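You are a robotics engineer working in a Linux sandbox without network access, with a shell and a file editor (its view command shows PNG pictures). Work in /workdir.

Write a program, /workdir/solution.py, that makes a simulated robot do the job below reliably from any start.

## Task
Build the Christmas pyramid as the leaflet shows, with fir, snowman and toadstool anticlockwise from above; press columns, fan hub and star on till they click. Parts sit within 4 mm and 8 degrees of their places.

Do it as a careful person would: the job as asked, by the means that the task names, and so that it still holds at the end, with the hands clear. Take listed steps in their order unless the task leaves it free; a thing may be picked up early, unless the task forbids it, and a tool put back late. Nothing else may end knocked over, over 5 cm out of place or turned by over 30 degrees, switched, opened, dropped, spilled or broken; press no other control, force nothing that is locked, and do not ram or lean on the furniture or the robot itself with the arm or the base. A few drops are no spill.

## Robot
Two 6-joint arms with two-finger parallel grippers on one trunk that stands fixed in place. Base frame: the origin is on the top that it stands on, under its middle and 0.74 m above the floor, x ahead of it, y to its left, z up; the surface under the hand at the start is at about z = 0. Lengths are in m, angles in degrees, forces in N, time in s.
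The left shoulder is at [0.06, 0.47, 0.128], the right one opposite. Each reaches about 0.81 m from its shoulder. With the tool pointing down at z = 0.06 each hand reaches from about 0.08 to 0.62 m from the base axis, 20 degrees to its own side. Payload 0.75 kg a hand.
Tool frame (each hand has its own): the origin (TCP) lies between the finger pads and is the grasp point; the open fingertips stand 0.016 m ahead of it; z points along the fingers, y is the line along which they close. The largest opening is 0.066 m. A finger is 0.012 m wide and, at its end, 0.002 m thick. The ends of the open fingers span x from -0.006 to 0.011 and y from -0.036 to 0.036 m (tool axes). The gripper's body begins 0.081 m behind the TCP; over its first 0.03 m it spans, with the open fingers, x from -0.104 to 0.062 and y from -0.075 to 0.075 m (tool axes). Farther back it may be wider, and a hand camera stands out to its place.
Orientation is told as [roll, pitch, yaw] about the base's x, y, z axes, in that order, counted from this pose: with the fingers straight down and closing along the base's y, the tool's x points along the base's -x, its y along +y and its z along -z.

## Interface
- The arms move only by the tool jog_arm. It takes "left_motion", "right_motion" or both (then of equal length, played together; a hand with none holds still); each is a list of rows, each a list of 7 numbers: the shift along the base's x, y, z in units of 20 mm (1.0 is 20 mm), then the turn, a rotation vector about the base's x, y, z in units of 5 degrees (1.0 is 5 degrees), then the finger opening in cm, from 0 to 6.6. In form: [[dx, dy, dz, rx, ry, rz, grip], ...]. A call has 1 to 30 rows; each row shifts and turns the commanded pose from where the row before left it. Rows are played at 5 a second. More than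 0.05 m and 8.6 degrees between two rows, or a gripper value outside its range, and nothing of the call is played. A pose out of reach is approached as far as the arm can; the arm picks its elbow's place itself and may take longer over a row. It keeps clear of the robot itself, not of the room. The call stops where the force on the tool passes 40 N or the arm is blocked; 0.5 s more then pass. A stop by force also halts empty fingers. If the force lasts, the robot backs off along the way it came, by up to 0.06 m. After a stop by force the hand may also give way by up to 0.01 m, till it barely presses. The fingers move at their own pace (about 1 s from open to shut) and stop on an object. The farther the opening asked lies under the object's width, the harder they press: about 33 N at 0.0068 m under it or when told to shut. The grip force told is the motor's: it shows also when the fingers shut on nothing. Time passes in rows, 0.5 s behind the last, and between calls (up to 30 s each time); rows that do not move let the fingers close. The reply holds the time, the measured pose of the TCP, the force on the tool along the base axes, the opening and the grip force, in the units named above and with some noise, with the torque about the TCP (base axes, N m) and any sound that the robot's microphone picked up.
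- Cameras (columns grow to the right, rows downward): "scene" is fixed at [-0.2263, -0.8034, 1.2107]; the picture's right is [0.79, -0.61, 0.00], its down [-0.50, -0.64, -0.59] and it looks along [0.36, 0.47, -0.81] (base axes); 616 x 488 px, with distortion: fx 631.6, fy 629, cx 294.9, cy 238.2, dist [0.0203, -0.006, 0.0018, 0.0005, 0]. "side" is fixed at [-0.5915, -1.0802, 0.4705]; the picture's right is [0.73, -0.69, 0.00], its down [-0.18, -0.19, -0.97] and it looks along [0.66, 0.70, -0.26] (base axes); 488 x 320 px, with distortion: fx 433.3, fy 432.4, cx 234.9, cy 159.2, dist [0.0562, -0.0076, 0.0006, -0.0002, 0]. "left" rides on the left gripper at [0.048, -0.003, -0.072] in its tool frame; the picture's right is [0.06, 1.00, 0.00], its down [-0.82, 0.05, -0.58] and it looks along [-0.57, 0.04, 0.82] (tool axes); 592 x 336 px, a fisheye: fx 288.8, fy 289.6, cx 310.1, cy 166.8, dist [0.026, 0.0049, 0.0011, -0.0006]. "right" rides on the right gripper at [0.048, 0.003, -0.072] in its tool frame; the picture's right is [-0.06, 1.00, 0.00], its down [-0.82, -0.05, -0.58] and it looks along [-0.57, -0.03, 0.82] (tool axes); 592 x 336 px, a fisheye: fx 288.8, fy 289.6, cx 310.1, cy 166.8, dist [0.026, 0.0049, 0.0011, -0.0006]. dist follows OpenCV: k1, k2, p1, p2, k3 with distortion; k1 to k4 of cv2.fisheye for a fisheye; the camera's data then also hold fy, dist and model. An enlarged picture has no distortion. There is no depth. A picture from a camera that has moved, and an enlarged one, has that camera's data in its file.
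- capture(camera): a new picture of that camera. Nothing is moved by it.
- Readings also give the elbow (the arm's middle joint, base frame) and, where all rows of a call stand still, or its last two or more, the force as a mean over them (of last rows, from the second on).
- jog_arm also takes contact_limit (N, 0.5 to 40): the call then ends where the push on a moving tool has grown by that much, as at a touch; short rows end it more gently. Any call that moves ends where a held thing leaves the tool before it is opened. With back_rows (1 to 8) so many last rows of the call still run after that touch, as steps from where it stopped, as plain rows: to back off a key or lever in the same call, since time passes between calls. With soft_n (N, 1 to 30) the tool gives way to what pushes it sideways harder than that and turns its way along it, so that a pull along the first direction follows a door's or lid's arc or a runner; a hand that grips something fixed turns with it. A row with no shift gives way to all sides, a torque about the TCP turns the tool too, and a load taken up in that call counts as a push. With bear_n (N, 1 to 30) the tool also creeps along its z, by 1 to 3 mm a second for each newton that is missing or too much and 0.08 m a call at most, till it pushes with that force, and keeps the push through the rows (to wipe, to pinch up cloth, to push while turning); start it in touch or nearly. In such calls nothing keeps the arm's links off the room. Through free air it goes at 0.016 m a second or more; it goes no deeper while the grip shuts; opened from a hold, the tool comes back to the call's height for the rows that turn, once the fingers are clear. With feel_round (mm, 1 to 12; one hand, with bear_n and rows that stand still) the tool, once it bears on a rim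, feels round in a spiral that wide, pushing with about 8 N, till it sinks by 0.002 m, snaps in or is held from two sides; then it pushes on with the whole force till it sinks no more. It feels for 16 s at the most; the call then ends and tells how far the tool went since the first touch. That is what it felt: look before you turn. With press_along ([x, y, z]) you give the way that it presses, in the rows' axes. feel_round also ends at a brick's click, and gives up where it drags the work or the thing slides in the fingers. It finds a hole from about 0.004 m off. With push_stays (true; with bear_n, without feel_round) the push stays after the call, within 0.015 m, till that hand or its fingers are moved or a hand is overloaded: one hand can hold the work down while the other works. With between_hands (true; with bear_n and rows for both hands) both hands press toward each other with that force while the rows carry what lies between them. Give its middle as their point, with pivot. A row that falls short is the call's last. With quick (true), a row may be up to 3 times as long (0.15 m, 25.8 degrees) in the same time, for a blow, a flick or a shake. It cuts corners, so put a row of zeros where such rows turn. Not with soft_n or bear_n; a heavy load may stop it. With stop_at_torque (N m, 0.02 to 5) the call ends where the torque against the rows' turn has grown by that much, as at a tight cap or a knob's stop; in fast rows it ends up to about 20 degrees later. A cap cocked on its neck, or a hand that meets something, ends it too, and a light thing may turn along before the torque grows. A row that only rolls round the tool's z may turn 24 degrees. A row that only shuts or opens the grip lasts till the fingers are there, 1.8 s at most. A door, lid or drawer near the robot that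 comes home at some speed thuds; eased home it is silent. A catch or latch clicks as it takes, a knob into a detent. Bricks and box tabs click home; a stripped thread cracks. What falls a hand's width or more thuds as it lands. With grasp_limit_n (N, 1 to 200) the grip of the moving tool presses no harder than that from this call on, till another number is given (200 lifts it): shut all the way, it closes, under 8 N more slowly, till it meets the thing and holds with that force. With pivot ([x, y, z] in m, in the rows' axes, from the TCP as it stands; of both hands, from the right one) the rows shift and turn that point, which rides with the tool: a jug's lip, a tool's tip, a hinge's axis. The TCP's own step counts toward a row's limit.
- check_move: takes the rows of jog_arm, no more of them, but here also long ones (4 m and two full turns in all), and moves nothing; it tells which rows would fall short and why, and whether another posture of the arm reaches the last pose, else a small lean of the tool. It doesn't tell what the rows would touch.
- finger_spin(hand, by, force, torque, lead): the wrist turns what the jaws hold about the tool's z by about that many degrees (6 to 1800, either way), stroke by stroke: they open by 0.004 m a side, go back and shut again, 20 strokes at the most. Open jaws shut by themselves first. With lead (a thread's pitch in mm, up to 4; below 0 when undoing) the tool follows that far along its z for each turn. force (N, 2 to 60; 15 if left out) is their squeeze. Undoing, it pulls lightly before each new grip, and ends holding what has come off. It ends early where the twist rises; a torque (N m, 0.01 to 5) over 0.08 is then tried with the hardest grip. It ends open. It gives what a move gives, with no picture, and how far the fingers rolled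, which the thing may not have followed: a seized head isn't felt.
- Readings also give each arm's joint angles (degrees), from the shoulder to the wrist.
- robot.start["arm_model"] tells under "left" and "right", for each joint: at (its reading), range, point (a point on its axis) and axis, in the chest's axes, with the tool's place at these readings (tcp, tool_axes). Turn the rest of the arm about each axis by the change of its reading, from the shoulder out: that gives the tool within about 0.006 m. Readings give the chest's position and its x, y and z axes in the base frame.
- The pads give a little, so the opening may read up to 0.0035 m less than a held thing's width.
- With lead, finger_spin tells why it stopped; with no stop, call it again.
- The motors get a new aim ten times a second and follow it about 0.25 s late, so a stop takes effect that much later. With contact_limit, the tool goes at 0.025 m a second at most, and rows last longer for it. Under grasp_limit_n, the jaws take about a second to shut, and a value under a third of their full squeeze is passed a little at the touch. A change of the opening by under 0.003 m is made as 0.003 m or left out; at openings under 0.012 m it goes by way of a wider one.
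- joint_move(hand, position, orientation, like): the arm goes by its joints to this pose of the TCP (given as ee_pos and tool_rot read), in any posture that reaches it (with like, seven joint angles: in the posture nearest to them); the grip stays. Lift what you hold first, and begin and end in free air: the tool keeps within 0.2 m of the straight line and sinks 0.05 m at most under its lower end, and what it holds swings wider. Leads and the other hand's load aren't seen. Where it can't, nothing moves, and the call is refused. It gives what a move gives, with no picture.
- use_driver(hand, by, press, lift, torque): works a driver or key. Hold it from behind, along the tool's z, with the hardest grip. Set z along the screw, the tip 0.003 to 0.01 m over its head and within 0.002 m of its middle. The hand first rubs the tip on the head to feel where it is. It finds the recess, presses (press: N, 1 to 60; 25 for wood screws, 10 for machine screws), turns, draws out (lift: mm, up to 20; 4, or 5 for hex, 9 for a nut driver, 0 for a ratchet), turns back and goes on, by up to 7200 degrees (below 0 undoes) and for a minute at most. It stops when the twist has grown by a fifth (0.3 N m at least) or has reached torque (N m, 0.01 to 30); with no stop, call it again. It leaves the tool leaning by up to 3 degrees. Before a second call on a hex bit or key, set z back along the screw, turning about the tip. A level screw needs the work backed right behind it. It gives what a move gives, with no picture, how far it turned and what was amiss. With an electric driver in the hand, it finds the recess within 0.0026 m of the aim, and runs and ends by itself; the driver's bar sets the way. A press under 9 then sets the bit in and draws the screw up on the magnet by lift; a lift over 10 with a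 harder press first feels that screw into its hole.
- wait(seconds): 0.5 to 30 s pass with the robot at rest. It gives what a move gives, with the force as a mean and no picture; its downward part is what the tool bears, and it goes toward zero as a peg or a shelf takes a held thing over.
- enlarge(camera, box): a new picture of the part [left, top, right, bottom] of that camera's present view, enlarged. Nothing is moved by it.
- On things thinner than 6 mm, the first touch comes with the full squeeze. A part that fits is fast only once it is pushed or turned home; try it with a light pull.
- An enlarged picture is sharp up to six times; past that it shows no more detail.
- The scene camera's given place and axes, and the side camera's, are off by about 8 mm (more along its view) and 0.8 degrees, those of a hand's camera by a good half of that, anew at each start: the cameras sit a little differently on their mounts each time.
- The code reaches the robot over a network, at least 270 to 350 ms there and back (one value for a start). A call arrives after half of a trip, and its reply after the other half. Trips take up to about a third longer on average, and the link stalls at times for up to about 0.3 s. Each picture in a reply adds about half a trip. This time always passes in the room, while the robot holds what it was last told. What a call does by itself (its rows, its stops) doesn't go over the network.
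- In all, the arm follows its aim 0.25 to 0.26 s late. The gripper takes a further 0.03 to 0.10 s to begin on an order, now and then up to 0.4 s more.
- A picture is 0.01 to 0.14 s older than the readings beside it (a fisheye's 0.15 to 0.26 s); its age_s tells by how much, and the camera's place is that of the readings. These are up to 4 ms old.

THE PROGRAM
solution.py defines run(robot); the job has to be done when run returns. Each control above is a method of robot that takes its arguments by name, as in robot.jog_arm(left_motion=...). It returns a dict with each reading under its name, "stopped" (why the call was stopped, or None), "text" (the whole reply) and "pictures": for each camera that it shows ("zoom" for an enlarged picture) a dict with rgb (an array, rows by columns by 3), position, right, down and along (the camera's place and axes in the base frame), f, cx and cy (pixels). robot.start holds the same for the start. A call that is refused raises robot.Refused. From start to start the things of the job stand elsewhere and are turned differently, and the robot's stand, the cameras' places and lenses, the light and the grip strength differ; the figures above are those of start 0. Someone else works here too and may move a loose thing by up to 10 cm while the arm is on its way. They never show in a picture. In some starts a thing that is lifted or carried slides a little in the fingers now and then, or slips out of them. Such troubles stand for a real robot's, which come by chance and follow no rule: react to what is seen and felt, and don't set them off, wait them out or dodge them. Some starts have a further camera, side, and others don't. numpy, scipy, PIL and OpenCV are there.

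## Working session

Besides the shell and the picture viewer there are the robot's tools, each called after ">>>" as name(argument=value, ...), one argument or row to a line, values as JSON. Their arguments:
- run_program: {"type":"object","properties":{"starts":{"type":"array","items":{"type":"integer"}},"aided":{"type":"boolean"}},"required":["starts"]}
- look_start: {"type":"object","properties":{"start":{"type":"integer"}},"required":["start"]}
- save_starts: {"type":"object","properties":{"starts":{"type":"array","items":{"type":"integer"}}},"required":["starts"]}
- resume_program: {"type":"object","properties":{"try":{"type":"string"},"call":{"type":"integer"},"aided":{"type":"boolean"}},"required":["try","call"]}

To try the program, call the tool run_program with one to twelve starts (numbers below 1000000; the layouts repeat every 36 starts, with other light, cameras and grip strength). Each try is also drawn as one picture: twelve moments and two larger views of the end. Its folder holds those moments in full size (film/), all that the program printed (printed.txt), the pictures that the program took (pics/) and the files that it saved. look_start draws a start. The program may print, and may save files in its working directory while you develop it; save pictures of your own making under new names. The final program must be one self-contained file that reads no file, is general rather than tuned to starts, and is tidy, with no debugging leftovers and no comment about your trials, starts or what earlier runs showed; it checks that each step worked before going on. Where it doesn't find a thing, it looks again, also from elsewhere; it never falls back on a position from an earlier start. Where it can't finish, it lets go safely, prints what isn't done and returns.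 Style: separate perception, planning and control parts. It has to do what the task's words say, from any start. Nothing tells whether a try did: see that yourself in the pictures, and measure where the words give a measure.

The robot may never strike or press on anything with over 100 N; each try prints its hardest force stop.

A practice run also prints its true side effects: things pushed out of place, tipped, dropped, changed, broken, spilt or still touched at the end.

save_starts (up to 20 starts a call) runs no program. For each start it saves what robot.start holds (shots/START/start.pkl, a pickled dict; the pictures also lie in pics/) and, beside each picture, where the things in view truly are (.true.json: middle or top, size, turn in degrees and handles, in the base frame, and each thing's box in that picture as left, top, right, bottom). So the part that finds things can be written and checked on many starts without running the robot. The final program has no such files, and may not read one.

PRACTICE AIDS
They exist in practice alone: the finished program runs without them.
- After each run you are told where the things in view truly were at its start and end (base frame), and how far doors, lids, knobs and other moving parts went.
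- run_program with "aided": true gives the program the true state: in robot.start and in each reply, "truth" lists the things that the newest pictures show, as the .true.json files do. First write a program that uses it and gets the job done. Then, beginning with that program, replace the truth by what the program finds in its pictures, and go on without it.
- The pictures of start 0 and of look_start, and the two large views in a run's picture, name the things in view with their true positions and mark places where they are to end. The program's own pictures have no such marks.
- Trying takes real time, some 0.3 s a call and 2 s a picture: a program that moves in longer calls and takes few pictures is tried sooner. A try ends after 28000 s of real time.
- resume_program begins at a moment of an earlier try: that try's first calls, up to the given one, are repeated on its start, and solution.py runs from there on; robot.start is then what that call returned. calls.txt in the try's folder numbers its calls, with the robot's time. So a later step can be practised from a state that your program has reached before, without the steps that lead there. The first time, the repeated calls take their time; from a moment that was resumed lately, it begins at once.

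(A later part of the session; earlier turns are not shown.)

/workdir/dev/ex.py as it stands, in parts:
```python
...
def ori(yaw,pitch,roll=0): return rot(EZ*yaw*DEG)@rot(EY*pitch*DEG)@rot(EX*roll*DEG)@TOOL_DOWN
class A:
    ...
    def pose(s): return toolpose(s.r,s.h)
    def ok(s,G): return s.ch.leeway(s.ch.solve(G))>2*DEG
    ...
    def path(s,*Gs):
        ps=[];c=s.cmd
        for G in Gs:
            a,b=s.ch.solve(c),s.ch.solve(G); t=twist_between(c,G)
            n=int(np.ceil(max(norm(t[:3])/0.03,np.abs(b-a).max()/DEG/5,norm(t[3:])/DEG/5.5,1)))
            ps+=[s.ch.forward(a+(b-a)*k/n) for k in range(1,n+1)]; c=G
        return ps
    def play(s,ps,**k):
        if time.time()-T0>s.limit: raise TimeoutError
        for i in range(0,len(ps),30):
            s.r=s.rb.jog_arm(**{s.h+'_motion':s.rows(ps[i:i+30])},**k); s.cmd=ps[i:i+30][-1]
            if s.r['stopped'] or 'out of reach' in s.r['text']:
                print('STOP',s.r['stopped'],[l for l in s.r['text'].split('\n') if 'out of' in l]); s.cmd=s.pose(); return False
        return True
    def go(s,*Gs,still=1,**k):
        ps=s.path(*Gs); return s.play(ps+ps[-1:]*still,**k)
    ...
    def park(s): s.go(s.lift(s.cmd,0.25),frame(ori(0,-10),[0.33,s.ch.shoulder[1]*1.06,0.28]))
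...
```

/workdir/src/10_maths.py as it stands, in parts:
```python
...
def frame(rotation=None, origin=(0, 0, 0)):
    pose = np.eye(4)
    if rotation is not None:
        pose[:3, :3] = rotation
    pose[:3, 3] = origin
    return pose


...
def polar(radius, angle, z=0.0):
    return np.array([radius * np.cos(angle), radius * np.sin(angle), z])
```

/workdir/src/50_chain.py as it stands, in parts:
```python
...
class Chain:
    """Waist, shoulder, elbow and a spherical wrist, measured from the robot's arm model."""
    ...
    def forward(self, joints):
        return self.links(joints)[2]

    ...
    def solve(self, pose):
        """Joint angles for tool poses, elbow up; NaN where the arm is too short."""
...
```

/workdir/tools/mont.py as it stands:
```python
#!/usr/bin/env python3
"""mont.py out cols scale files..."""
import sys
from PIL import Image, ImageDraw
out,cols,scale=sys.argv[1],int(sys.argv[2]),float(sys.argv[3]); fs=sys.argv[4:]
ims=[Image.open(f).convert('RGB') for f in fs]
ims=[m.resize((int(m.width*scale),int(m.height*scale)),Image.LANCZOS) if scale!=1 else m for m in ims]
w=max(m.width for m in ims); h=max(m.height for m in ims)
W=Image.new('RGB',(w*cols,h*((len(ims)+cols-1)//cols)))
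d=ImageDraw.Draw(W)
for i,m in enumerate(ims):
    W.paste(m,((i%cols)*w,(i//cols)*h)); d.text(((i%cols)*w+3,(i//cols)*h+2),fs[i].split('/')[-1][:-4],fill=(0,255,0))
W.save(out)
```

```bash
cd /workdir; cat dev/eng.py dev/ex.py dev/s0.py dev/c1.py dev/c2.py dev/f_rest.py; cat solution.py
```

```text
import glob,os,pickle,time,sys,json
for _f in sorted(glob.glob('/workdir/src/*.py')):
    exec(compile(open(_f).read(),_f,'exec'),globals())
np.set_printoptions(precision=3,suppress=True,linewidth=170)
def overlay(view,bodies,scenery=(),up=1,crop=False):
    im=np.ascontiguousarray(view.rgb[...,::-1]); im=cv2.resize(im,None,fx=up,fy=up,interpolation=cv2.INTER_CUBIC)
    allp=[]
    for i,(m,p) in enumerate(bodies):
        if p is None: continue
        o=Outline(view,m,p,list(scenery)+[b for j,b in enumerate(bodies) if j!=i and b[1] is not None],most=700)
        for u,pl in zip(o.pixels,o.plain):
            cv2.circle(im,tuple(np.rint(((u+.5)*up-.5)*8).astype(int)),6,(0,255,0) if pl else (255,0,255),-1,cv2.LINE_AA,3)
        allp.append(o.pixels)
    if crop and allp and len(np.vstack(allp)):
        a=np.vstack(allp)*up; c=(a.min(0)+a.max(0))/2; w=max(np.ptp(a,axis=0).max()*0.62,40)
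        M=np.array([[crop/2/w,0,-(c[0]-w)*crop/2/w],[0,crop/2/w,-(c[1]-w)*crop/2/w]]); im=cv2.warpAffine(im,M,(crop,crop),flags=cv2.INTER_LINEAR)
    return im
def sheet(ims,out='/tmp/a.png',cols=3,size=None,labels=None):
    if size: ims=[cv2.resize(m,None,fx=size/max(m.shape[:2]),fy=size/max(m.shape[:2]),interpolation=cv2.INTER_AREA) for m in ims]
    h=max(m.shape[0] for m in ims); w=max(m.shape[1] for m in ims)
    W=np.zeros((h*((len(ims)+cols-1)//cols),w*cols,3),np.uint8)
    for i,m in enumerate(ims):
        y,x=i//cols*h,i%cols*w; W[y:y+m.shape[0],x:x+m.shape[1]]=m
        cv2.putText(W,str(labels[i] if labels else i),(x+3,y+13),0,0.45,(0,255,255),1,cv2.LINE_AA)
    cv2.imwrite(out,W)
def loadpic(path):
    p=json.load(open(path[:-4]+'.json')); p['rgb']=cv2.imread(path)[...,::-1].copy(); return p
"""exploration helpers v2"""
from eng import *
T0=time.time()
def toolpose(r,h): return frame(Rotation.from_euler('xyz',r[h+'_tool_rot'],degrees=True).as_matrix()@TOOL_DOWN,r[h+'_ee_pos'])
def ori(yaw,pitch,roll=0): return rot(EZ*yaw*DEG)@rot(EY*pitch*DEG)@rot(EX*roll*DEG)@TOOL_DOWN
class A:
    def __init__(s,robot,h,log,limit=600):
        s.rb=robot; s.h=h; s.r=robot.start; s.cmd=toolpose(s.r,h); s.grip=6.6; s.log=log; s.limit=limit
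        s.ch=Chain(s.r['arm_model'][h],np.array([0,0,0.128])); s.pic=s.r['pictures'][h]; s.mount=inverse(s.cmd)@told_pose(s.pic); s.lens=Lens(s.pic)
    def pose(s): return toolpose(s.r,s.h)
    def ok(s,G): return s.ch.leeway(s.ch.solve(G))>2*DEG
    def rows(s,poses):
        out=[];c=s.cmd
        for G in poses:
            t=twist_between(c,G); out.append([float(x) for x in np.r_[t[:3]/0.02,t[3:]/DEG/5,s.grip]]); c=G
        return out
    def path(s,*Gs):
        ps=[];c=s.cmd
        for G in Gs:
            a,b=s.ch.solve(c),s.ch.solve(G); t=twist_between(c,G)
            n=int(np.ceil(max(norm(t[:3])/0.03,np.abs(b-a).max()/DEG/5,norm(t[3:])/DEG/5.5,1)))
            ps+=[s.ch.forward(a+(b-a)*k/n) for k in range(1,n+1)]; c=G
        return ps
    def play(s,ps,**k):
        if time.time()-T0>s.limit: raise TimeoutError
        for i in range(0,len(ps),30):
            s.r=s.rb.jog_arm(**{s.h+'_motion':s.rows(ps[i:i+30])},**k); s.cmd=ps[i:i+30][-1]
            if s.r['stopped'] or 'out of reach' in s.r['text']:
                print('STOP',s.r['stopped'],[l for l in s.r['text'].split('\n') if 'out of' in l]); s.cmd=s.pose(); return False
        return True
    def go(s,*Gs,still=1,**k):
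        ps=s.path(*Gs); return s.play(ps+ps[-1:]*still,**k)
    def setgrip(s,g,**k): s.grip=g; return s.play([s.cmd],**k)
    def az(s,P): return np.degrees(np.arctan2(P[1]-s.ch.shoulder[1],P[0]-s.ch.shoulder[0]))
    def lookpose(s,P,dist,yaw,pitch,roll=0,up=0):
        R=ori(yaw,pitch,roll); d=R@s.mount[:3,:3]@np.array([0,-np.sin(up*DEG),np.cos(up*DEG)])
        return frame(R,np.asarray(P)-d*dist-R@s.mount[:3,3])
    def lift(s,G,z):
        for k in range(12):
            U=shifted(G,[0,0,max(0,z-k*0.01-G[2,3])])
            if s.ok(U): return U
        return G
    def park(s): s.go(s.lift(s.cmd,0.25),frame(ori(0,-10),[0.33,s.ch.shoulder[1]*1.06,0.28]))
    def shot(s,P,size,name,**extra):
        C=s.pose()@s.mount; uv=s.lens.project(apply(inverse(C),[P]))[0]; w=min(167,size/norm(C[:3,3]-P)*289/2)
        uv=np.clip(uv,[w,w],[592-w,336-w]); box=[int(max(0,uv[0]-w)),int(max(0,uv[1]-w)),int(min(592,uv[0]+w)),int(min(336,uv[1]+w))]
        z=s.rb.enlarge(camera=s.h,box=box)['pictures']['zoom']
        s.log.append(dict(name=name,hand=s.h,r=s.r,zoom=z,cmd=s.cmd.copy(),P=P,**extra))
    def full(s,name):
        s.log.append(dict(name=name,hand=s.h,r=s.r,zoom=s.rb.capture(camera=s.h)['pictures'][s.h],cmd=s.cmd.copy()))
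    def view(s,P,dist,yaw,pitch,size,name,up=0.22,roll=0,off=0):
        G=s.lookpose(P,dist,yaw,pitch,roll,off)
        if not s.ok(G): print('no',name); return
        s.go(s.lift(s.cmd,up),s.lift(G,up),G,still=2); s.shot(np.array(P),size,name)
def truths(robot):
    t={}
    for x in robot.start['truth']: t.setdefault(x['name'].split()[-1],[]).append(np.array(x['centre']))
    return t
from shapefit import *
from ex import *
S0=pickle.load(open('/workdir/shots/0/start.pkl','rb'))
CH={h:Chain(S0['arm_model'][h],np.array([0,0,0.128])) for h in('left','right')}
CAL={'left':([0.1,-0.32,-0.43,-0.85,-0.11,1.88],[4.47,3.38,-5.26,0.5,-0.2,0.15],[0.26,-1.04,2.65]),'right':([-1.39,-0.06,0.03,3.76,-0.08,-4.15],[2.57,0.15,1.75,-0.14,-0.21,-0.18],[0.32,1.31,-0.76])}
def calview(e,key='zoom'):
    pic=e[key]; h=e.get('hand') or min(CH,key=lambda h:norm(np.array(pic['position'])-e['r'][h+'_ee_pos'])); T=toolpose(e['r'],h); o,m,b=CAL[h]
    C=CH[h].forward(CH[h].solve(T)+np.array(o)*DEG)@nudged(inverse(T)@told_pose(pic),np.array(m)*[MM,MM,MM,DEG,DEG,DEG])
    return View(pic,shifted(C,-np.array(b)*MM))
V={}
for run in('005','008'):
    for e in pickle.load(open(f'/workdir/runs/{run}_start0/log.pkl','rb')):
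        if e['name'] not in('cal','hyst','finger','fingerz'): V[e['name']+run[-1]+('b' if e['name']+run[-1] in V else '')]=calview(e)
def grid(v,axis,out,zr,rr=20,ppm=6):
    """picture resampled on the upright plane through the axis that faces the camera"""
    d=unit(np.r_[(np.array(axis)[:2]-v.eye[:2]),0]); s=np.cross(d,EZ); r,z=np.meshgrid(np.arange(-rr,rr,1/ppm),np.arange(zr[1],zr[0],-1/ppm))
    X=np.r_[axis[:2],0]+(r[...,None]*s+z[...,None]*EZ)*MM; im=sample(np.ascontiguousarray(v.rgb[...,::-1]),v.project(X.reshape(-1,3)).reshape(r.shape+(2,)))
    for k in range(0,zr[1],5):
        y=int((zr[1]-k)*ppm); cv2.line(im,(0,y),(8,y),(0,255,255)); 
        if k%10==0: cv2.putText(im,str(k),(10,y+4),0,0.35,(0,255,255))
    for k in range(-15,16,5): cv2.line(im,(int((rr+k)*ppm),0),(int((rr+k)*ppm),8),(0,255,255))
    print('elev',np.degrees(np.arctan2(v.eye[2]-zr[1]*MM/2,norm(np.array(axis)[:2]-v.eye[:2]))))
    return im
L9=pickle.load(open('/workdir/runs/009_start0/log.pkl','rb'))
for i,e in enumerate(L9): V[i]=calview(e)
def plane(v,pose,xr,yr,ppm,gamma=1,step=10):
    a,b=np.meshgrid(np.arange(*xr,1/ppm),np.arange(yr[1],yr[0],-1/ppm)); X=apply(pose,np.c_[a.ravel(),b.ravel(),0*a.ravel()]*MM)
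    im=sample(np.ascontiguousarray(v.rgb[...,::-1]),v.project(X).reshape(a.shape+(2,))); im=(255*(im/255.)**gamma).astype(np.uint8)
    for k in range(-400,400,step):
        p=int((k-xr[0])*ppm); q=int((yr[1]-k)*ppm); cv2.line(im,(p,0),(p,8),(0,255,255)); cv2.line(im,(0,q),(8,q),(0,255,255))
        if k%(2*step)==0: cv2.putText(im,str(k),(p-8,22),0,0.35,(0,255,255)); cv2.putText(im,str(k),(10,q+4),0,0.35,(0,255,255))
    return im
from ex import *
def base_model():
    h=24.3
    ms=[lathe([(0,0),(100,0),(105,7),(105,14.7),(100.26,h),(0,h)],BROWN,sides=64)]
    ms.append(lathe([(0,h),(12.9,h),(12.9,28.1),(0,28.1)],GOLD))
    ms.append(lathe([(0,28.1),(2.5,28.1),(2.5,44),(1.6,45),(0,45)],STEEL,sides=16))
    for k in range(3):
        a=k*120*DEG
        ms.append(lathe([(0,h),(3.9,h),(3.9,35.8),(3,36.8),(0,36.8)],WOOD,at=polar(68.5,a),sides=16))
        ms.append(lathe([(0,h),(16.9,h),(16.9,27.2),(10.1,27.2),(10.1,40),(7.04,40),(7.04,27.2),(0,27.2)],[GOLD]*5+[HOLLOW]*2,at=polar(83.41,a+60*DEG)))
    return ms
if __name__=='__main__':
    L=pickle.load(open('/workdir/runs/008_start0/log.pkl','rb')); ms=base_model(); out=[]
    for e in L:
        if e['name'] not in('cal','hyst','base'): continue
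        pic=e['zoom']; v=View(pic,told_pose(pic)); G=upright([.318,-.042,0],0); S,sc=slide_to_match(v,ms,G,0.05)
        f=fit_body([v],ms,G,spread(0.03,5,20),reach=8*MM,start=S); f=fit_body([v],ms,G,spread(0.03,5,20),reach=3*MM,start=f.pose)
        r=e['r']; h=e['hand']
        out.append(dict(name=e['name'],h=h,q=np.array(r[h+'_joint angles']),tool=toolpose(r,h),cam=v.pose,fit=f.pose,info=f.information,quality=f.quality,cmd=e['cmd'],j=e.get('j'),k=e.get('k'),force=r[h+'_ft_force']))
        if e['name']!='hyst': print(e['name'],h,round(f.quality,2),f.count,np.round(twist_between(G,f.pose)*[1e3,1e3,1e3,57,57,57],1),np.delete(out[-1]['q'],2), np.round(np.sqrt(np.diag(np.linalg.inv(f.information)))*[1e3,1e3,1e3,57,57,57],2))
    pickle.dump(out,open('/workdir/dev/cal008.pkl','wb'))
from ex import *
from scipy.optimize import least_squares
D=pickle.load(open('cal008.pkl','rb')); s0=pickle.load(open('/workdir/shots/0/start.pkl','rb'))
def torques(ch,q):
    ax,pt,T=ch.links(q)
    coms=[(1,0.8,(pt[1]+pt[2])/2),(2,0.7,(pt[2]+pt[3])/2),(4,0.1,pt[3]),(5,0.75,apply(T,[0.0,0,-0.115]))]
    return np.array([sum(m*9.81*ax[j]@np.cross(c-pt[j],-EZ) for l,m,c in coms if l>=j) for j in range(6)])
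for h in ['left','right']:
    ch=Chain(s0['arm_model'][h],np.array([0,0,0.128])); E=[d for d in D if d['h']==h and d['name']!='hyst']
    for d in E:
        d['Q']=ch.solve(d['tool']); d['mount']=inverse(d['tool'])@d['cam']; d['obs']=inverse(d['cam'])@d['fit']; d['tq']=torques(ch,d['Q'])
        d['fr']=np.sign(ch.solve(d['cmd'])-d['Q']); d['lag']=ch.solve(d['cmd'])-d['Q']
        d['W']=np.linalg.cholesky(d['info']).T
    def res(x,use,ret=False):
        out=[];raw=[]
        for d in E:
            dq=x[:6]*DEG
            if 'g' in use: dq=dq+x[18:24]*DEG*d['tq']
            if 'b' in use: dq=dq+x[24:30]*DEG*np.tanh(d['tq']/0.05)
            if 'f' in use: dq=dq+x[30:36]*DEG*d['fr']
            T=ch.forward(d['Q']+dq); T=frame(rot(np.r_[x[36:38],0]*DEG)@T[:3,:3],ch.shoulder+rot(np.r_[x[36:38],0]*DEG)@(T[:3,3]-ch.shoulder)*(1+x[38]/100)) if 't' in use else T
            C=T@nudged(d['mount'],x[6:12]*[MM,MM,MM,DEG,DEG,DEG])
            B=upright([.318+x[12]*MM,-.042+x[13]*MM,x[14]*MM],x[15]*DEG)
            t=twist_between(d['fit'],d['cam']@inverse(C)@B); out.append(d['W']@t); raw.append(t*[1e3,1e3,1e3,57,57,57])
        if ret: return np.array(raw)
        return np.r_[np.concatenate(out)/2,x/np.r_[[3]*6,[4]*3,[1]*3,.5,.5,1,1,1,1,[2]*6,[1]*6,[1]*6,1,1,1]]
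    for use in ['','g','gb','gf','gbf','gbft']:
        r=least_squares(res,np.zeros(39),args=(use,),loss='soft_l1'); x=r.x; raw=res(x,use,True)
        print(h,use,'cost',round(r.cost),'rms',np.round(raw.std(0),2)); print('  off',x[:6].round(2),'mount',x[6:12].round(2),'base',x[12:16].round(2))
        print('  g',x[18:24].round(2),'b',x[24:30].round(2),'f',x[30:36].round(2),'t',x[36:].round(2))
    print(np.round([np.r_[d['tq'],d['lag']/DEG] for d in E],2))
from s0 import *
from f_lathes import gen
out=[]
def run(name,make,P,groups,free=None,rounds=6,reach=1.5*MM,sig=1.5):
    obs=[]
    for views,G,prior,scen in groups:
        vs=[V[n] for n in views]; ms=make(P); f=fit_body(vs,ms,G,prior,scen,reach=5*MM); f=fit_body(vs,ms,G,prior,scen,reach=2*MM,start=f.pose)
        print(name,round(f.quality,2),f.pose[:3,3]*1e3,Rotation.from_matrix(f.pose[:3,:3]).as_euler('xyz',degrees=True))
        obs+=[dict(view=v,pose=f.pose,guess=f.pose,prior=spread(.7*MM,0.5,1),scenery=scen,grp=len(obs)) for v in vs]
    for it in range(3):
        P=shapefit(make,P,obs,rounds=rounds//2,sig=sig,reach=reach*0.7**it,free=free,verbose=it==2)
        for g,(views,G,prior,scen) in zip(sorted({o['grp'] for o in obs}),groups):
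            oo=[o for o in obs if o['grp']==g]; f=fit_body([o['view'] for o in oo],make(P),G,prior,scen,reach=1.5*MM,start=oo[0]['pose'])
            for o in oo: o['guess']=f.pose
            if it==2: print('   ',round(f.quality,2),f.pose[:3,3]*1e3,Rotation.from_matrix(f.pose[:3,:3]).as_euler('xyz',degrees=True))
    for o in obs: out.append(overlay(o['view'],[(make(P),o['pose'])],o['scenery'],crop=370))
    return P
flat=spread(5*MM,0.1,15,0.1*MM)
def hub(P):
    g=type('P',(),P)
    return [lathe([(0,0),(g.R,0),(g.R,g.hc),(g.Rt,g.h),(0,g.h)],RED,sides=40),lathe([(0,g.h),(g.r,g.h),(g.r,g.ph-1),(g.r-1,g.ph),(0,g.ph)],WOOD,sides=16)]+[block(g.a,g.b,-g.w,g.w,g.h-1,g.h+.02,WOOD,upright((0,0,0),k*60*DEG)) for k in range(6)]
def yoke(P):
    g=type('P',(),P); ring=lambda i,o,at:lathe([(i,0),(o,0),(o,g.h),(i,g.h)],[GREEN]*3+[GREEN],at=at,closed=True)
    return [ring(g.ci,g.co,(0,0,0))]+[ring(g.ei,g.eo,polar(g.L,k*120*DEG)) for k in range(3)]+[block(10,g.L-8,-g.w,g.w,g.z0,g.z1,GREEN,upright((0,0,0),k*120*DEG)) for k in range(3)]
def turn(P):
    g=type('P',(),P)
    return [lathe([(0,0),(g.R,0),(g.R,g.dc),(g.Rw,g.d),(0,g.d)],[RED,RED,RED,WHITE],sides=48),lathe([(0,g.d),(g.r0,g.d),(g.r0,g.z0),(g.r1,g.z1),(g.r1,g.z2),(g.r2,g.z3),(g.s,g.z3),(g.s,133.5),(1.7,135),(0,135)],[WOOD]*6+[STEEL]*3)]+[lathe([(0,g.d),(g.g,g.d),(g.g,g.gh-1),(g.g-.9,g.gh),(0,g.gh)],WOOD,at=polar(g.gR,k*120*DEG),sides=12) for k in range(3)]
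def star(P):
    g=type('P',(),P); a=np.arange(10)*36*DEG; r=np.where(np.arange(10)%2,g.ri,g.ro)
    ring=lambda y:np.c_[r*np.sin(a),np.full(10,y),g.c+r*np.cos(a)]
    return [lathe([(0,12),(g.i,12),(g.i,1),(g.ic,0),(g.R,0),(g.R,g.z0),(g.n,g.z1),(g.n2,g.z2),(0,g.z2)],[HOLLOW]*2+[GOLD]*6),Mesh([[0,-g.T,g.c],ring(-g.t),ring(g.t),[0,g.T,g.c]],GOLD)]
def vane(P):
    g=type('P',(),P); half=[(g.x0,g.w0),(g.x1,g.w1),(g.x2,g.w2),(g.x3,g.w3),(g.x4,g.w4)]; pts=half+[(g.x5,0)]+[(x,-w) for x,w in half[::-1]]
    return [block(g.b0,g.b1,-g.bw,g.bw,0,g.bh,WOOD),block(-g.pa,g.pa,-g.pw,g.pw,-g.pl,0,WOOD),loft([[(x,y,z) for x,y in pts] for z in(-g.t,g.t)],WOOD,frame(rot(EX*g.roll*DEG),[0,0,g.bz]))]
if __name__=='__main__':
  w=sys.argv[1]
  if w=='a':
    run('hub',hub,dict(R=28,hc=21,Rt=27,h=22,r=3.5,ph=33,a=13,b=25.3,w=5.1),[(['hub5','hub8',13,14],upright([.191,.153,0],0),flat,())])
    run('yoke',yoke,dict(h=11,ci=3.9,co=14.3,ei=4.4,eo=11.5,L=68.5,w=7,z0=0.5,z1=10.5),[(['yoke5','yoke8','col5'],upright([.357,-.257,0],-4*DEG),flat,())])
    run('turn',turn,dict(R=51.5,dc=6,Rw=50.7,d=7,r0=8.75,z0=24,r1=6.45,z1=30.3,z2=92.5,r2=3.9,z3=97,s=3,g=3,gh=16,gR=34.5),[(['turn5','turntable8','snowman8'],upright([.136,-.142,0],50*DEG),flat,())])
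    run('toad',gen([(0,0),('s',0),('s','z0'),('r0','z0'),('r1','z1'),('r2','z2'),('r3','z3'),(0,'h')],[WHITE]*2+[RED]*5),dict(s=8.5,z0=24,r0=14,r1=13.5,z1=29,r2=10.5,z2=36,r3=5,z3=40,h=41),[([19,20,21,'toad5'],upright([.2,-.526,0]),flat,())])
    run('fir',gen([(0,0),('t',0),('t','z0'),('r0','z0'),('n0','z1'),('r1','z1'),('n1','z2'),('r2','z2'),(1,'h'),(0,'h')],[HOLLOW]*2+[GREEN]*7),dict(t=8.4,z0=14,r0=13.8,n0=6.5,z1=28,r1=10.8,n1=5,z2=41,r2=8,h=55),[([22,23,'turn5'],upright([.082,-.054,0]),flat,())])
  if w=='b':
    Pv=dict(x0=27,w0=10,x1=70,w1=21.5,x2=77,w2=21.5,x3=83,w3=17,x4=88,w4=9,x5=90,b0=-5,b1=35,bw=5,bh=12,pa=5,pw=4,pl=13,t=1.5,roll=-40,bz=6)
    blk=[([block(330,398,180,370,0,23.5,PALE)],np.eye(4))]
    for roll in(-40,40):
        Pv['roll']=roll; print(roll,fit_body([V[n] for n in(0,1,2,3)],vane(Pv),upright([.385,.34,.024]),spread(3*MM,2),blk,reach=4*MM).quality)
    Pv['roll']=float(sys.argv[2]); lie=lambda c,y:frame(rot(EZ*y*DEG)@rot(-EX*Pv['roll']*DEG),c)@frame(None,[-.0425,0,-.004])
    run('vane',vane,Pv,[([0,1,2,3,'vane_r5'],upright([.385,.34,.024]),spread(3*MM,2),blk),([4,5,6,7,'vane15'],lie([.267,.268,.008],153),spread(3*MM,5),()),(['vane25'],lie([.237,.387,.008],-71),spread(3*MM,5),())],rounds=8)
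    G=frame(Rotation.from_euler("xyz",[99.4,4.4,97.8],degrees=True).as_matrix(),[.2998,.1249,.0103])
    run('star',star,dict(i=3.7,ic=4.7,R=8.95,z0=13.5,n=4.8,z1=19.5,n2=3.4,z2=29,c=33.8,ro=18.9,ri=8.5,t=2.2,T=5.5),[([8,9,10,11,12,'star5'],G,spread(3*MM,8),())],rounds=8)
  sheet(out,'/tmp/%s.png'%w,cols=5)
import sys; sys.path.insert(0,'/workdir/dev')
from ex import *
def run(robot):
    log=[]
    try: main(robot,log)
    finally: pickle.dump(log,open('log.pkl','wb'))
def main(robot,log):
    R=A(robot,'right',log,500); L=A(robot,'left',log,500)
    L.park()
    G=frame(ori(50,0),[0.32,-0.05,0.14])
    R.go(R.lift(R.cmd,.25),shifted(G,[0,0,.06]))
    t=time.time(); R.r=robot.joint_move(hand='right',position=[0.32,-0.05,0.14],orientation=[0,0,50]); R.cmd=G; print(time.time()-t,R.r['text'])
    print(list(robot.enlarge(camera='right',box=[100,0,400,300]).keys()))
    q0=R.ch.solve(G)
    def step(qs,name,**k):
        R.play([R.ch.forward(q) for q in qs]); log.append(dict(name=name,c=qs[-1].copy(),q=R.ch.solve(R.pose()),ja=R.r['right_joint angles'],f=R.r['right_ft_force'],t=R.r['time_s'],**k))
    for j,amp,st in [(0,.9,.1),(1,1.6,.15),(2,1.6,.15),(3,.8,.1),(4,.9,.1)]:
        for a in np.r_[np.arange(0,amp,st),np.arange(amp,-amp,-st),np.arange(-amp,0.01,st)]:
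            q=q0.copy(); q[j]+=a*DEG; step([q],'ramp',j=j)
    rng=np.random.default_rng(1)
    for mode in range(4):
        for k in range(10):
            step([q0+rng.choice([-1,1],6)*2*DEG]*2,'kick')
            amp=np.array([.8,1.5,1.5,.8,.8,.8])*DEG*(1,1.6,1,1.5)[mode]; n=(12,12,24,8)[mode]; rep=(1,1,1,2)[mode]
            qs=[q0+amp*(-1)**i*(1-i/n) for i in range(n) for _ in range(rep)]
            step(qs+[q0],'dither',mode=mode)
    for k in range(16):
        up=R.ch.solve(shifted(G,[0,0,.03])); step([up+rng.normal(0,1,6)*DEG]*2,'up')
        n=(2,10)[k%2]; step([R.ch.solve(shifted(G,[0,0,.03*(1-i/n)])) for i in range(n+1)],'down',n=n)
```

View /workdir/start0/pics/000_scene.png

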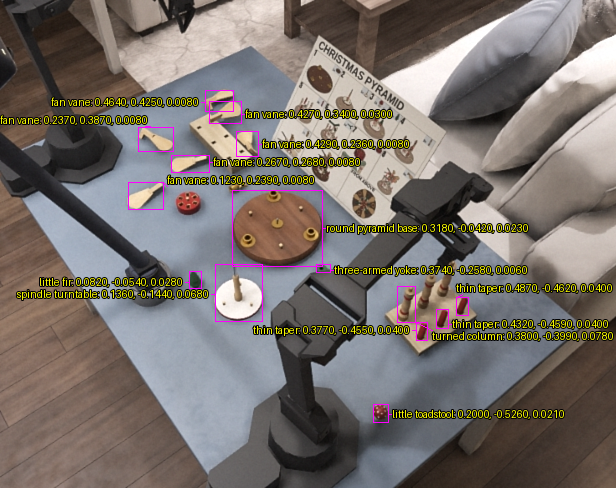

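```bash
cd /workdir; ls runs/*/ | head -120; ls runs/002_start0/pics runs/003_start0/pics runs/004_start0/pics | head -80; ls pics | head
```

```text
runs/002_start0/:
calls.txt
film
film.png
pics
printed.txt
solution.py

runs/003_start0/:
calls.txt
film
film.png
pics
printed.txt
solution.py

runs/004_start0/:
calls.txt
film
film.png
pics
printed.txt
solution.py

runs/005_start0/:
calls.txt
film
film.png
log.pkl
pics
printed.txt
solution.py

runs/006_start8/:
calls.txt
film
film.png
log.pkl
pics
printed.txt
solution.py

runs/007_start2/:
calls.txt
film
film.png
log.pkl
pics
printed.txt
solution.py

runs/008_start0/:
calls.txt
film
film.png
log.pkl
pics
printed.txt
solution.py

runs/009_start0/:
calls.txt
film
film.png
log.pkl
pics
printed.txt
solution.py

runs/010_start0/:
calls.txt
film
film.png
log.pkl
pics
printed.txt
solution.py

runs/010_start3/:
calls.txt
film
film.png
log.pkl
pics
printed.txt
solution.py
runs/002_start0/pics:
000_left.json
000_left.png
000_right.json
000_right.png
000_scene.json
000_scene.png
000_side.json
000_side.png
001_zoom.json
001_zoom.png
002_zoom.json
002_zoom.png
003_zoom.json
003_zoom.png
004_zoom.json
004_zoom.png
005_zoom.json
005_zoom.png
006_zoom.json
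006_zoom.png
007_zoom.json
007_zoom.png
008_zoom.json
008_zoom.png
009_zoom.json
009_zoom.png

runs/003_start0/pics:
000_left.json
000_left.png
000_right.json
000_right.png
000_scene.json
000_scene.png
000_side.json
000_side.png
089_right.json
089_right.png
090_zoom.json
090_zoom.png

runs/004_start0/pics:
000_left.json
000_left.png
000_right.json
000_right.png
000_scene.json
000_scene.png
000_side.json
000_side.png
002_right.json
002_right.png
003_zoom.json
003_zoom.png
006_right.json
006_right.png
007_zoom.json
007_zoom.png
009_right.json
009_right.png
010_zoom.json
010_zoom.png
013_right.json
013_right.png
014_zoom.json
014_zoom.png
016_right.json
016_right.png
```

```bash
cd /workdir; python tools/mont.py /tmp/m.png 4 0.5 runs/004_start0/pics/*zoom.png; ls runs/004_start0/pics/*zoom.png
```

```text
runs/004_start0/pics/003_zoom.png
runs/004_start0/pics/007_zoom.png
runs/004_start0/pics/010_zoom.png
runs/004_start0/pics/014_zoom.png
```

View /tmp/m.png

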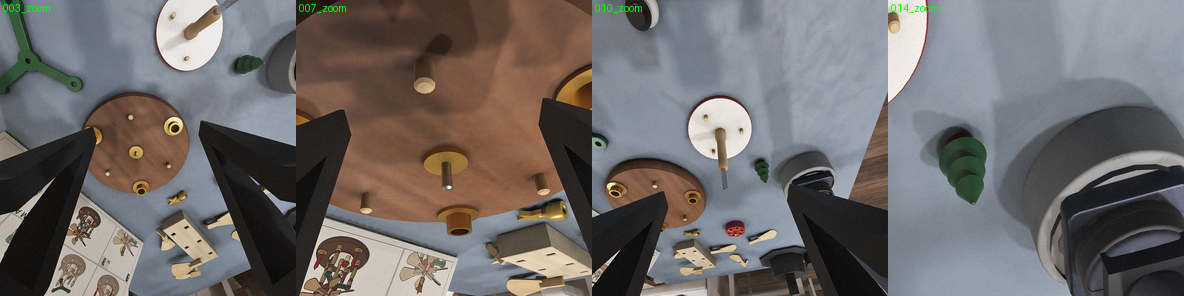

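```bash
cd /workdir; python tools/mont.py /tmp/m.png 4 0.55 runs/002_start0/pics/*zoom.png; ls runs/002_start0/pics/*zoom.png; python - <<E
import pickle
L=pickle.load(open('runs/005_start0/log.pkl','rb'))
print([e['name'] for e in L])
E
```

```text
runs/002_start0/pics/001_zoom.png
runs/002_start0/pics/002_zoom.png
runs/002_start0/pics/003_zoom.png
runs/002_start0/pics/004_zoom.png
runs/002_start0/pics/005_zoom.png
runs/002_start0/pics/006_zoom.png
runs/002_start0/pics/007_zoom.png
runs/002_start0/pics/008_zoom.png
runs/002_start0/pics/009_zoom.png
['snow', 'toad', 'yoke', 'col', 'taper', 'vane_r', 'vane1', 'vane2', 'hub', 'star', 'turn']
```

View /tmp/m.png

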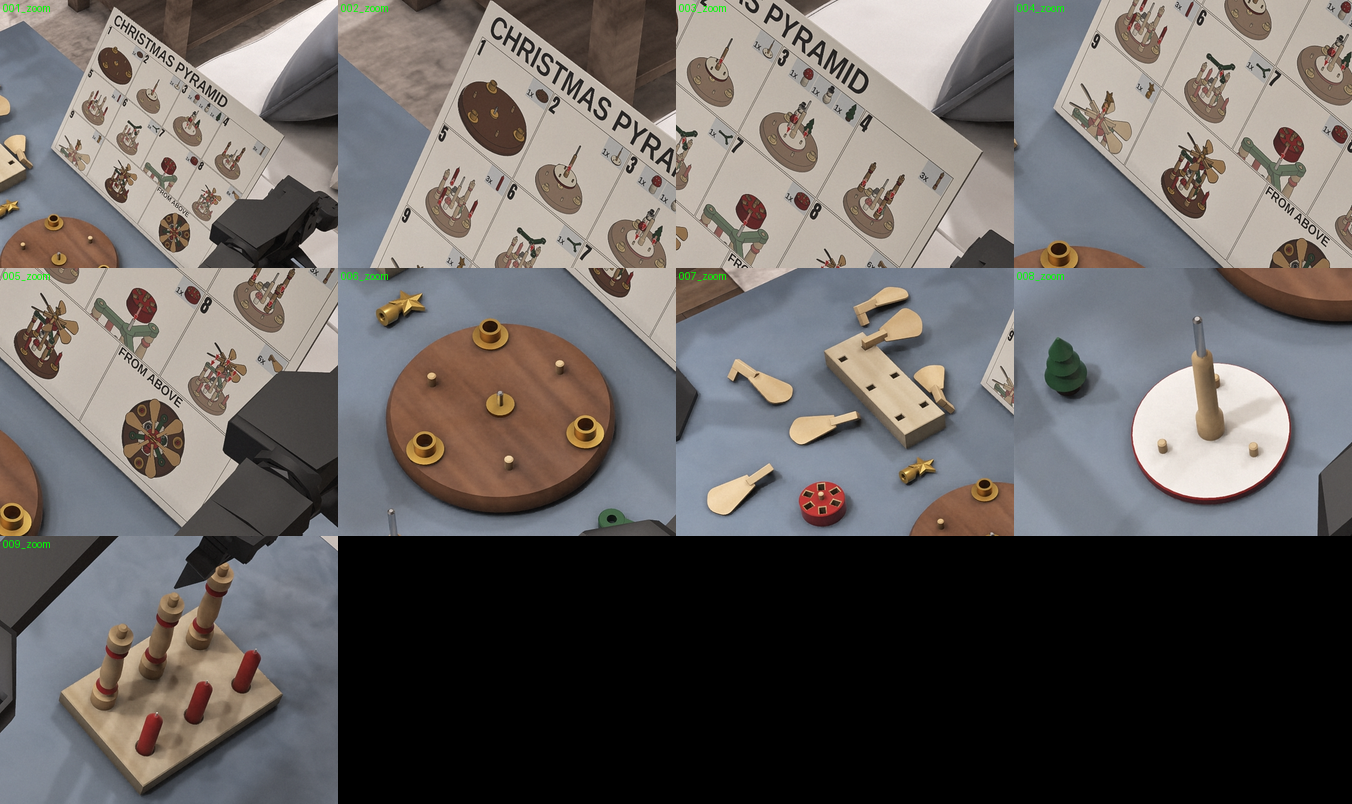

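```bash
cd /workdir/dev; python - <<E
from eng import *
for s in (0,3):
    L=pickle.load(open(f'/workdir/runs/010_start{s}/log.pkl','rb'))
    q0=L[0]['c']
    for j in range(5):
        R=[e for e in L if e['name']=='ramp' and e['j']==j]
        print(s,'joint',j); print(' c',' '.join('%5.2f'%((e['c'][j]-q0[j])/DEG) for e in R)); print(' q',' '.join('%5.2f'%((e['q'][j]-q0[j])/DEG) for e in R))
    for m in range(4):
        R=np.array([(e['q']-e['c'])/DEG for e in L if e['name']=='dither' and e['mode']==m]); 
        if len(R): print('dither',m,R.mean(0),R.std(0))
    for n in (2,10):
        R=np.array([(e['q']-e['c'])/DEG for e in L if e['name']=='down' and e['n']==n]); 
        if len(R): print('down',n,R.mean(0),R.std(0))
print(CH if 'CH' in dir() else '')
s0=pickle.load(open('/workdir/shots/0/start.pkl','rb')); ch=Chain(s0['arm_model']['right'],np.array([0,0,.128])); print(ch.upper,ch.fore,ch.hand,ch.limits/DEG, q0/DEG)
E
```

```text
0 joint 0
 c  0.00  0.10  0.20  0.30  0.40  0.50  0.60  0.70  0.80  0.90  0.80  0.70  0.60  0.50  0.40  0.30  0.20  0.10  0.00 -0.10 -0.20 -0.30 -0.40 -0.50 -0.60 -0.70 -0.80 -0.90 -0.80 -0.70 -0.60 -0.50 -0.40 -0.30 -0.20 -0.10  0.00
 q -0.01 -0.01 -0.01  0.01  0.08  0.12  0.22  0.34  0.44  0.54  0.55  0.54  0.54  0.54  0.52  0.52  0.52  0.50  0.49  0.36  0.23  0.20  0.06 -0.03 -0.14 -0.48 -0.52 -0.58 -0.59 -0.60 -0.59 -0.58 -0.59 -0.58 -0.57 -0.48 -0.47
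0 joint 1
 c  0.00  0.15  0.30  0.45  0.60  0.75  0.90  1.05  1.20  1.35  1.50  1.60  1.45  1.30  1.15  1.00  0.85  0.70  0.55  0.40  0.25  0.10 -0.05 -0.20 -0.35 -0.50 -0.65 -0.80 -0.95 -1.10 -1.25 -1.40 -1.55 -1.60 -1.45 -1.30 -1.15 -1.00 -0.85 -0.70 -0.55 -0.40 -0.25 -0.10
 q  0.90  0.85  1.08  1.12  1.11  1.16  1.34  1.44  1.63  1.62  1.61  1.67  1.69  1.70  1.75  1.76  1.81  1.78  1.82  1.75  1.75  1.73  1.75  1.73  1.68  1.37  1.33  1.27  1.05  1.11  0.75  0.61  0.26  0.15  0.15  0.12  0.11  0.07  0.07  0.10  0.06  0.15  0.18  0.45
0 joint 2
 c  0.00  0.15  0.30  0.45  0.60  0.75  0.90  1.05  1.20  1.35  1.50  1.60  1.45  1.30  1.15  1.00  0.85  0.70  0.55  0.40  0.25  0.10 -0.05 -0.20 -0.35 -0.50 -0.65 -0.80 -0.95 -1.10 -1.25 -1.40 -1.55 -1.60 -1.45 -1.30 -1.15 -1.00 -0.85 -0.70 -0.55 -0.40 -0.25 -0.10
 q  0.41  0.40  0.51  0.56  0.49  1.24  1.16  1.18  1.31  1.39  1.45  1.50  1.48  1.52  1.41  1.45  1.53  1.44  1.41  1.28  0.92  0.97  0.84  0.77  0.40  0.30 -0.08 -0.24 -0.20 -0.30 -0.87 -0.86 -0.96 -1.01 -1.08 -1.02 -0.86 -0.83 -0.47 -0.43 -0.37  0.03 -0.08  0.08
0 joint 3
 c  0.00  0.10  0.20  0.30  0.40  0.50  0.60  0.70  0.80  0.70  0.60  0.50  0.40  0.30  0.20  0.10  0.00 -0.10 -0.20 -0.30 -0.40 -0.50 -0.60 -0.70 -0.80 -0.70 -0.60 -0.50 -0.40 -0.30 -0.20 -0.10 -0.00
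 q -0.05 -0.05 -0.04 -0.04 -0.04  0.21  0.21  0.21  0.21  0.21  0.21  0.21  0.21  0.21  0.21  0.11  0.11  0.11  0.11 -0.50 -0.51 -0.51 -0.51 -0.51 -0.51 -0.51 -0.51 -0.49 -0.49 -0.49 -0.39 -0.39 -0.39
0 joint 4
 c  0.00  0.10  0.20  0.30  0.40  0.50  0.60  0.70  0.80  0.90  0.80  0.70  0.60  0.50  0.40  0.30  0.20  0.10  0.00 -0.10 -0.20 -0.30 -0.40 -0.50 -0.60 -0.70 -0.80 -0.90 -0.80 -0.70 -0.60 -0.50 -0.40 -0.30 -0.20 -0.10  0.00
 q -0.13 -0.16 -0.18  0.39  0.41  0.44  0.44  0.32  0.28  0.89  0.92  0.57  0.61  0.46  0.48  0.51  0.36  0.24  0.28  0.11  0.14  0.18 -0.01  0.02  0.05 -0.08 -0.46 -0.87 -0.73 -0.86 -0.97 -1.00 -0.36 -0.34 -0.31 -0.31 -0.33
dither 0 [-0.099  1.273  0.632 -0.121  0.033  0.08 ] [0.106 0.209 0.039 0.063 0.096 0.04 ]
3 joint 0
 c  0.00  0.10  0.20  0.30  0.40  0.50  0.60  0.70  0.80  0.90  0.80  0.70  0.60  0.50  0.40  0.30  0.20  0.10  0.00 -0.10 -0.20 -0.30 -0.40 -0.50 -0.60 -0.70 -0.80 -0.90 -0.80 -0.70 -0.60 -0.50 -0.40 -0.30 -0.20 -0.10  0.00
 q -0.28 -0.30 -0.09  0.03  0.03  0.11  0.22  0.25  0.41  0.43  0.44  0.45  0.45  0.46  0.45  0.45  0.45  0.43  0.41  0.22  0.08 -0.04 -0.07 -0.21 -0.22 -0.38 -0.41 -0.64 -0.65 -0.66 -0.66 -0.66 -0.66 -0.65 -0.59 -0.51 -0.30
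3 joint 1
 c  0.00  0.15  0.30  0.45  0.60  0.75  0.90  1.05  1.20  1.35  1.50  1.60  1.45  1.30  1.15  1.00  0.85  0.70  0.55  0.40  0.25  0.10 -0.05 -0.20 -0.35 -0.50 -0.65 -0.80 -0.95 -1.10 -1.25 -1.40 -1.55 -1.60 -1.45 -1.30 -1.15 -1.00 -0.85 -0.70 -0.55 -0.40 -0.25 -0.10
 q  0.79  0.81  0.84  1.00  0.95  1.03  1.43  1.43  1.49  1.67  1.70  1.68  1.68  1.77  1.77  1.77  1.80  1.81  1.75  1.77  1.73  1.71  1.71  1.70  1.66  1.68  1.28  1.25  1.22  1.18  0.79  0.62  0.59  0.56  0.48  0.45  0.46  0.44  0.40  0.36  0.39  0.38  0.43  0.38
3 joint 2
 c  0.00  0.15  0.30  0.45  0.60  0.75  0.90  1.05  1.20  1.35  1.50  1.60  1.45  1.30  1.15  1.00  0.85  0.70  0.55  0.40  0.25  0.10 -0.05 -0.20 -0.35 -0.50 -0.65 -0.80 -0.95 -1.10 -1.25 -1.40 -1.55 -1.60 -1.45 -1.30 -1.15 -1.00 -0.85 -0.70 -0.55 -0.40 -0.25 -0.10
 q  0.35  0.51  0.59  0.71  0.81  1.28  1.44  1.51  1.62  1.61  1.71  1.62  1.71  1.72  1.67  1.76  1.63  1.28  1.18  1.20  1.10  0.77  0.82  0.63  0.29 -0.14  0.00 -0.10 -0.26 -0.54 -0.47 -0.49 -0.70 -0.60 -0.64 -0.69 -0.74 -0.74 -0.58 -0.37 -0.27 -0.28  0.10  0.28
3 joint 3
 c  0.00  0.10  0.20  0.30  0.40  0.50  0.60  0.70  0.80  0.70  0.60  0.50  0.40  0.30  0.20  0.10  0.00 -0.10 -0.20 -0.30 -0.40 -0.50 -0.60 -0.70 -0.80 -0.70 -0.60 -0.50 -0.40 -0.30 -0.20 -0.10 -0.00
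 q -0.12 -0.12 -0.12 -0.12  0.39  0.39  0.39  0.42  0.42  0.42  0.42  0.42  0.42  0.42  0.42 -0.08 -0.08 -0.08 -0.08 -0.08 -0.08 -0.49 -0.49 -0.49 -0.49 -0.49 -0.49 -0.49 -0.49 -0.49 -0.41 -0.22 -0.22
3 joint 4
 c  0.00  0.10  0.20  0.30  0.40  0.50  0.60  0.70  0.80  0.90  0.80  0.70  0.60  0.50  0.40  0.30  0.20  0.10  0.00 -0.10 -0.20 -0.30 -0.40 -0.50 -0.60 -0.70 -0.80 -0.90 -0.80 -0.70 -0.60 -0.50 -0.40 -0.30 -0.20 -0.10  0.00
 q -0.24  0.12  0.12  0.12  0.38  0.38  0.38  0.78  0.78  0.78  0.77  0.76  0.87  0.91  0.90  0.23  0.20  0.20  0.18  0.18  0.21 -0.10 -0.44 -0.45 -0.56 -0.55 -0.54 -0.52 -0.52 -0.52 -0.52 -0.51 -0.54 -0.34 -0.35 -0.35 -0.35
dither 0 [-0.061  1.23   0.472 -0.166 -0.037 -0.076] [0.051 0.237 0.151 0.016 0.137 0.084]

[ 0.06 -0.    0.3 ] 0.29995579674345346 0.19973975568223767 [[-175.  175.]
 [-104.   70.]
 [   2.  178.]
 [-175.  175.]
 [-105.  126.]
 [-175.  175.]] [58.241 28.351 66.22   0.    85.428  8.241]
```

```bash
cd /workdir; cat > solution.py <<'E'
import sys; sys.path.insert(0,'/workdir/dev')
from ex import *
def run(robot):
    log=[]
    try: main(robot,log)
    finally: pickle.dump(log,open('log.pkl','wb'))
def main(robot,log):
    R=A(robot,'right',log,600); L=A(robot,'left',log,600)
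    L.park(); R.park()
    print(R.r.keys()); print(R.r['text'])
    for X,sg in ((R,1),(L,-1)):
        def step(qs,name,**k):
            X.play([X.ch.forward(q) for q in qs]); log.append(dict(name=name,h=X.h,c=qs[-1].copy(),q=X.ch.solve(X.pose()),f=X.r[X.h+'_ft_force'],m=X.r[X.h+'_moment'],t=X.r['time_s'],**k))
        def at(r,z,pitch,az=0,roll=0):
            return frame(ori(az*sg,pitch,roll),X.ch.shoulder*[1,1,0]+polar(r,az*sg*DEG,z))
        G=at(.3,.27,0); X.r=robot.joint_move(hand=X.h,position=G[:3,3].tolist(),orientation=[0,0,0]); X.cmd=G
        for i,(r,z,p,az,ro) in enumerate([(.2,.22,0,0,0),(.3,.21,25,0,0),(.38,.22,0,10,0),(.45,.22,0,45,20),(.45,.3,-35,50,0),(.53,.21,0,60,0),(.6,.22,-25,60,-20),(.35,.35,-20,40,0)]):
            G=at(r,z,p,az,ro)
            if not X.ok(G): print('no',i); continue
            X.go(G); q0=X.ch.solve(G); d=np.array([1,-1,1,1,1,1])*DEG; a=0
            for b,n in ((2.5,5),(3.2,3),(3.9,3),(.5,6),(-.2,3),(-.9,3)):
                step([q0+d*(a+(b-a)*(k+1)/n) for k in range(n)],'lag',s=np.sign(d*(b-a)),i=i,n=n); a=b
        if sg==1:
            G=at(.53,.21,0,60); X.go(G); q0=X.ch.solve(G)
            for j in (3,4,2):
                for a in np.r_[np.arange(0,1.2,.1),np.arange(1.2,0,-.1)]:
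                    q=q0.copy(); q[j]+=a*DEG; p=q.copy(); p[5]+=2.5*DEG; step([p,q],'ramp',j=j)
        X.park()
E
```

```text
(no output)
```

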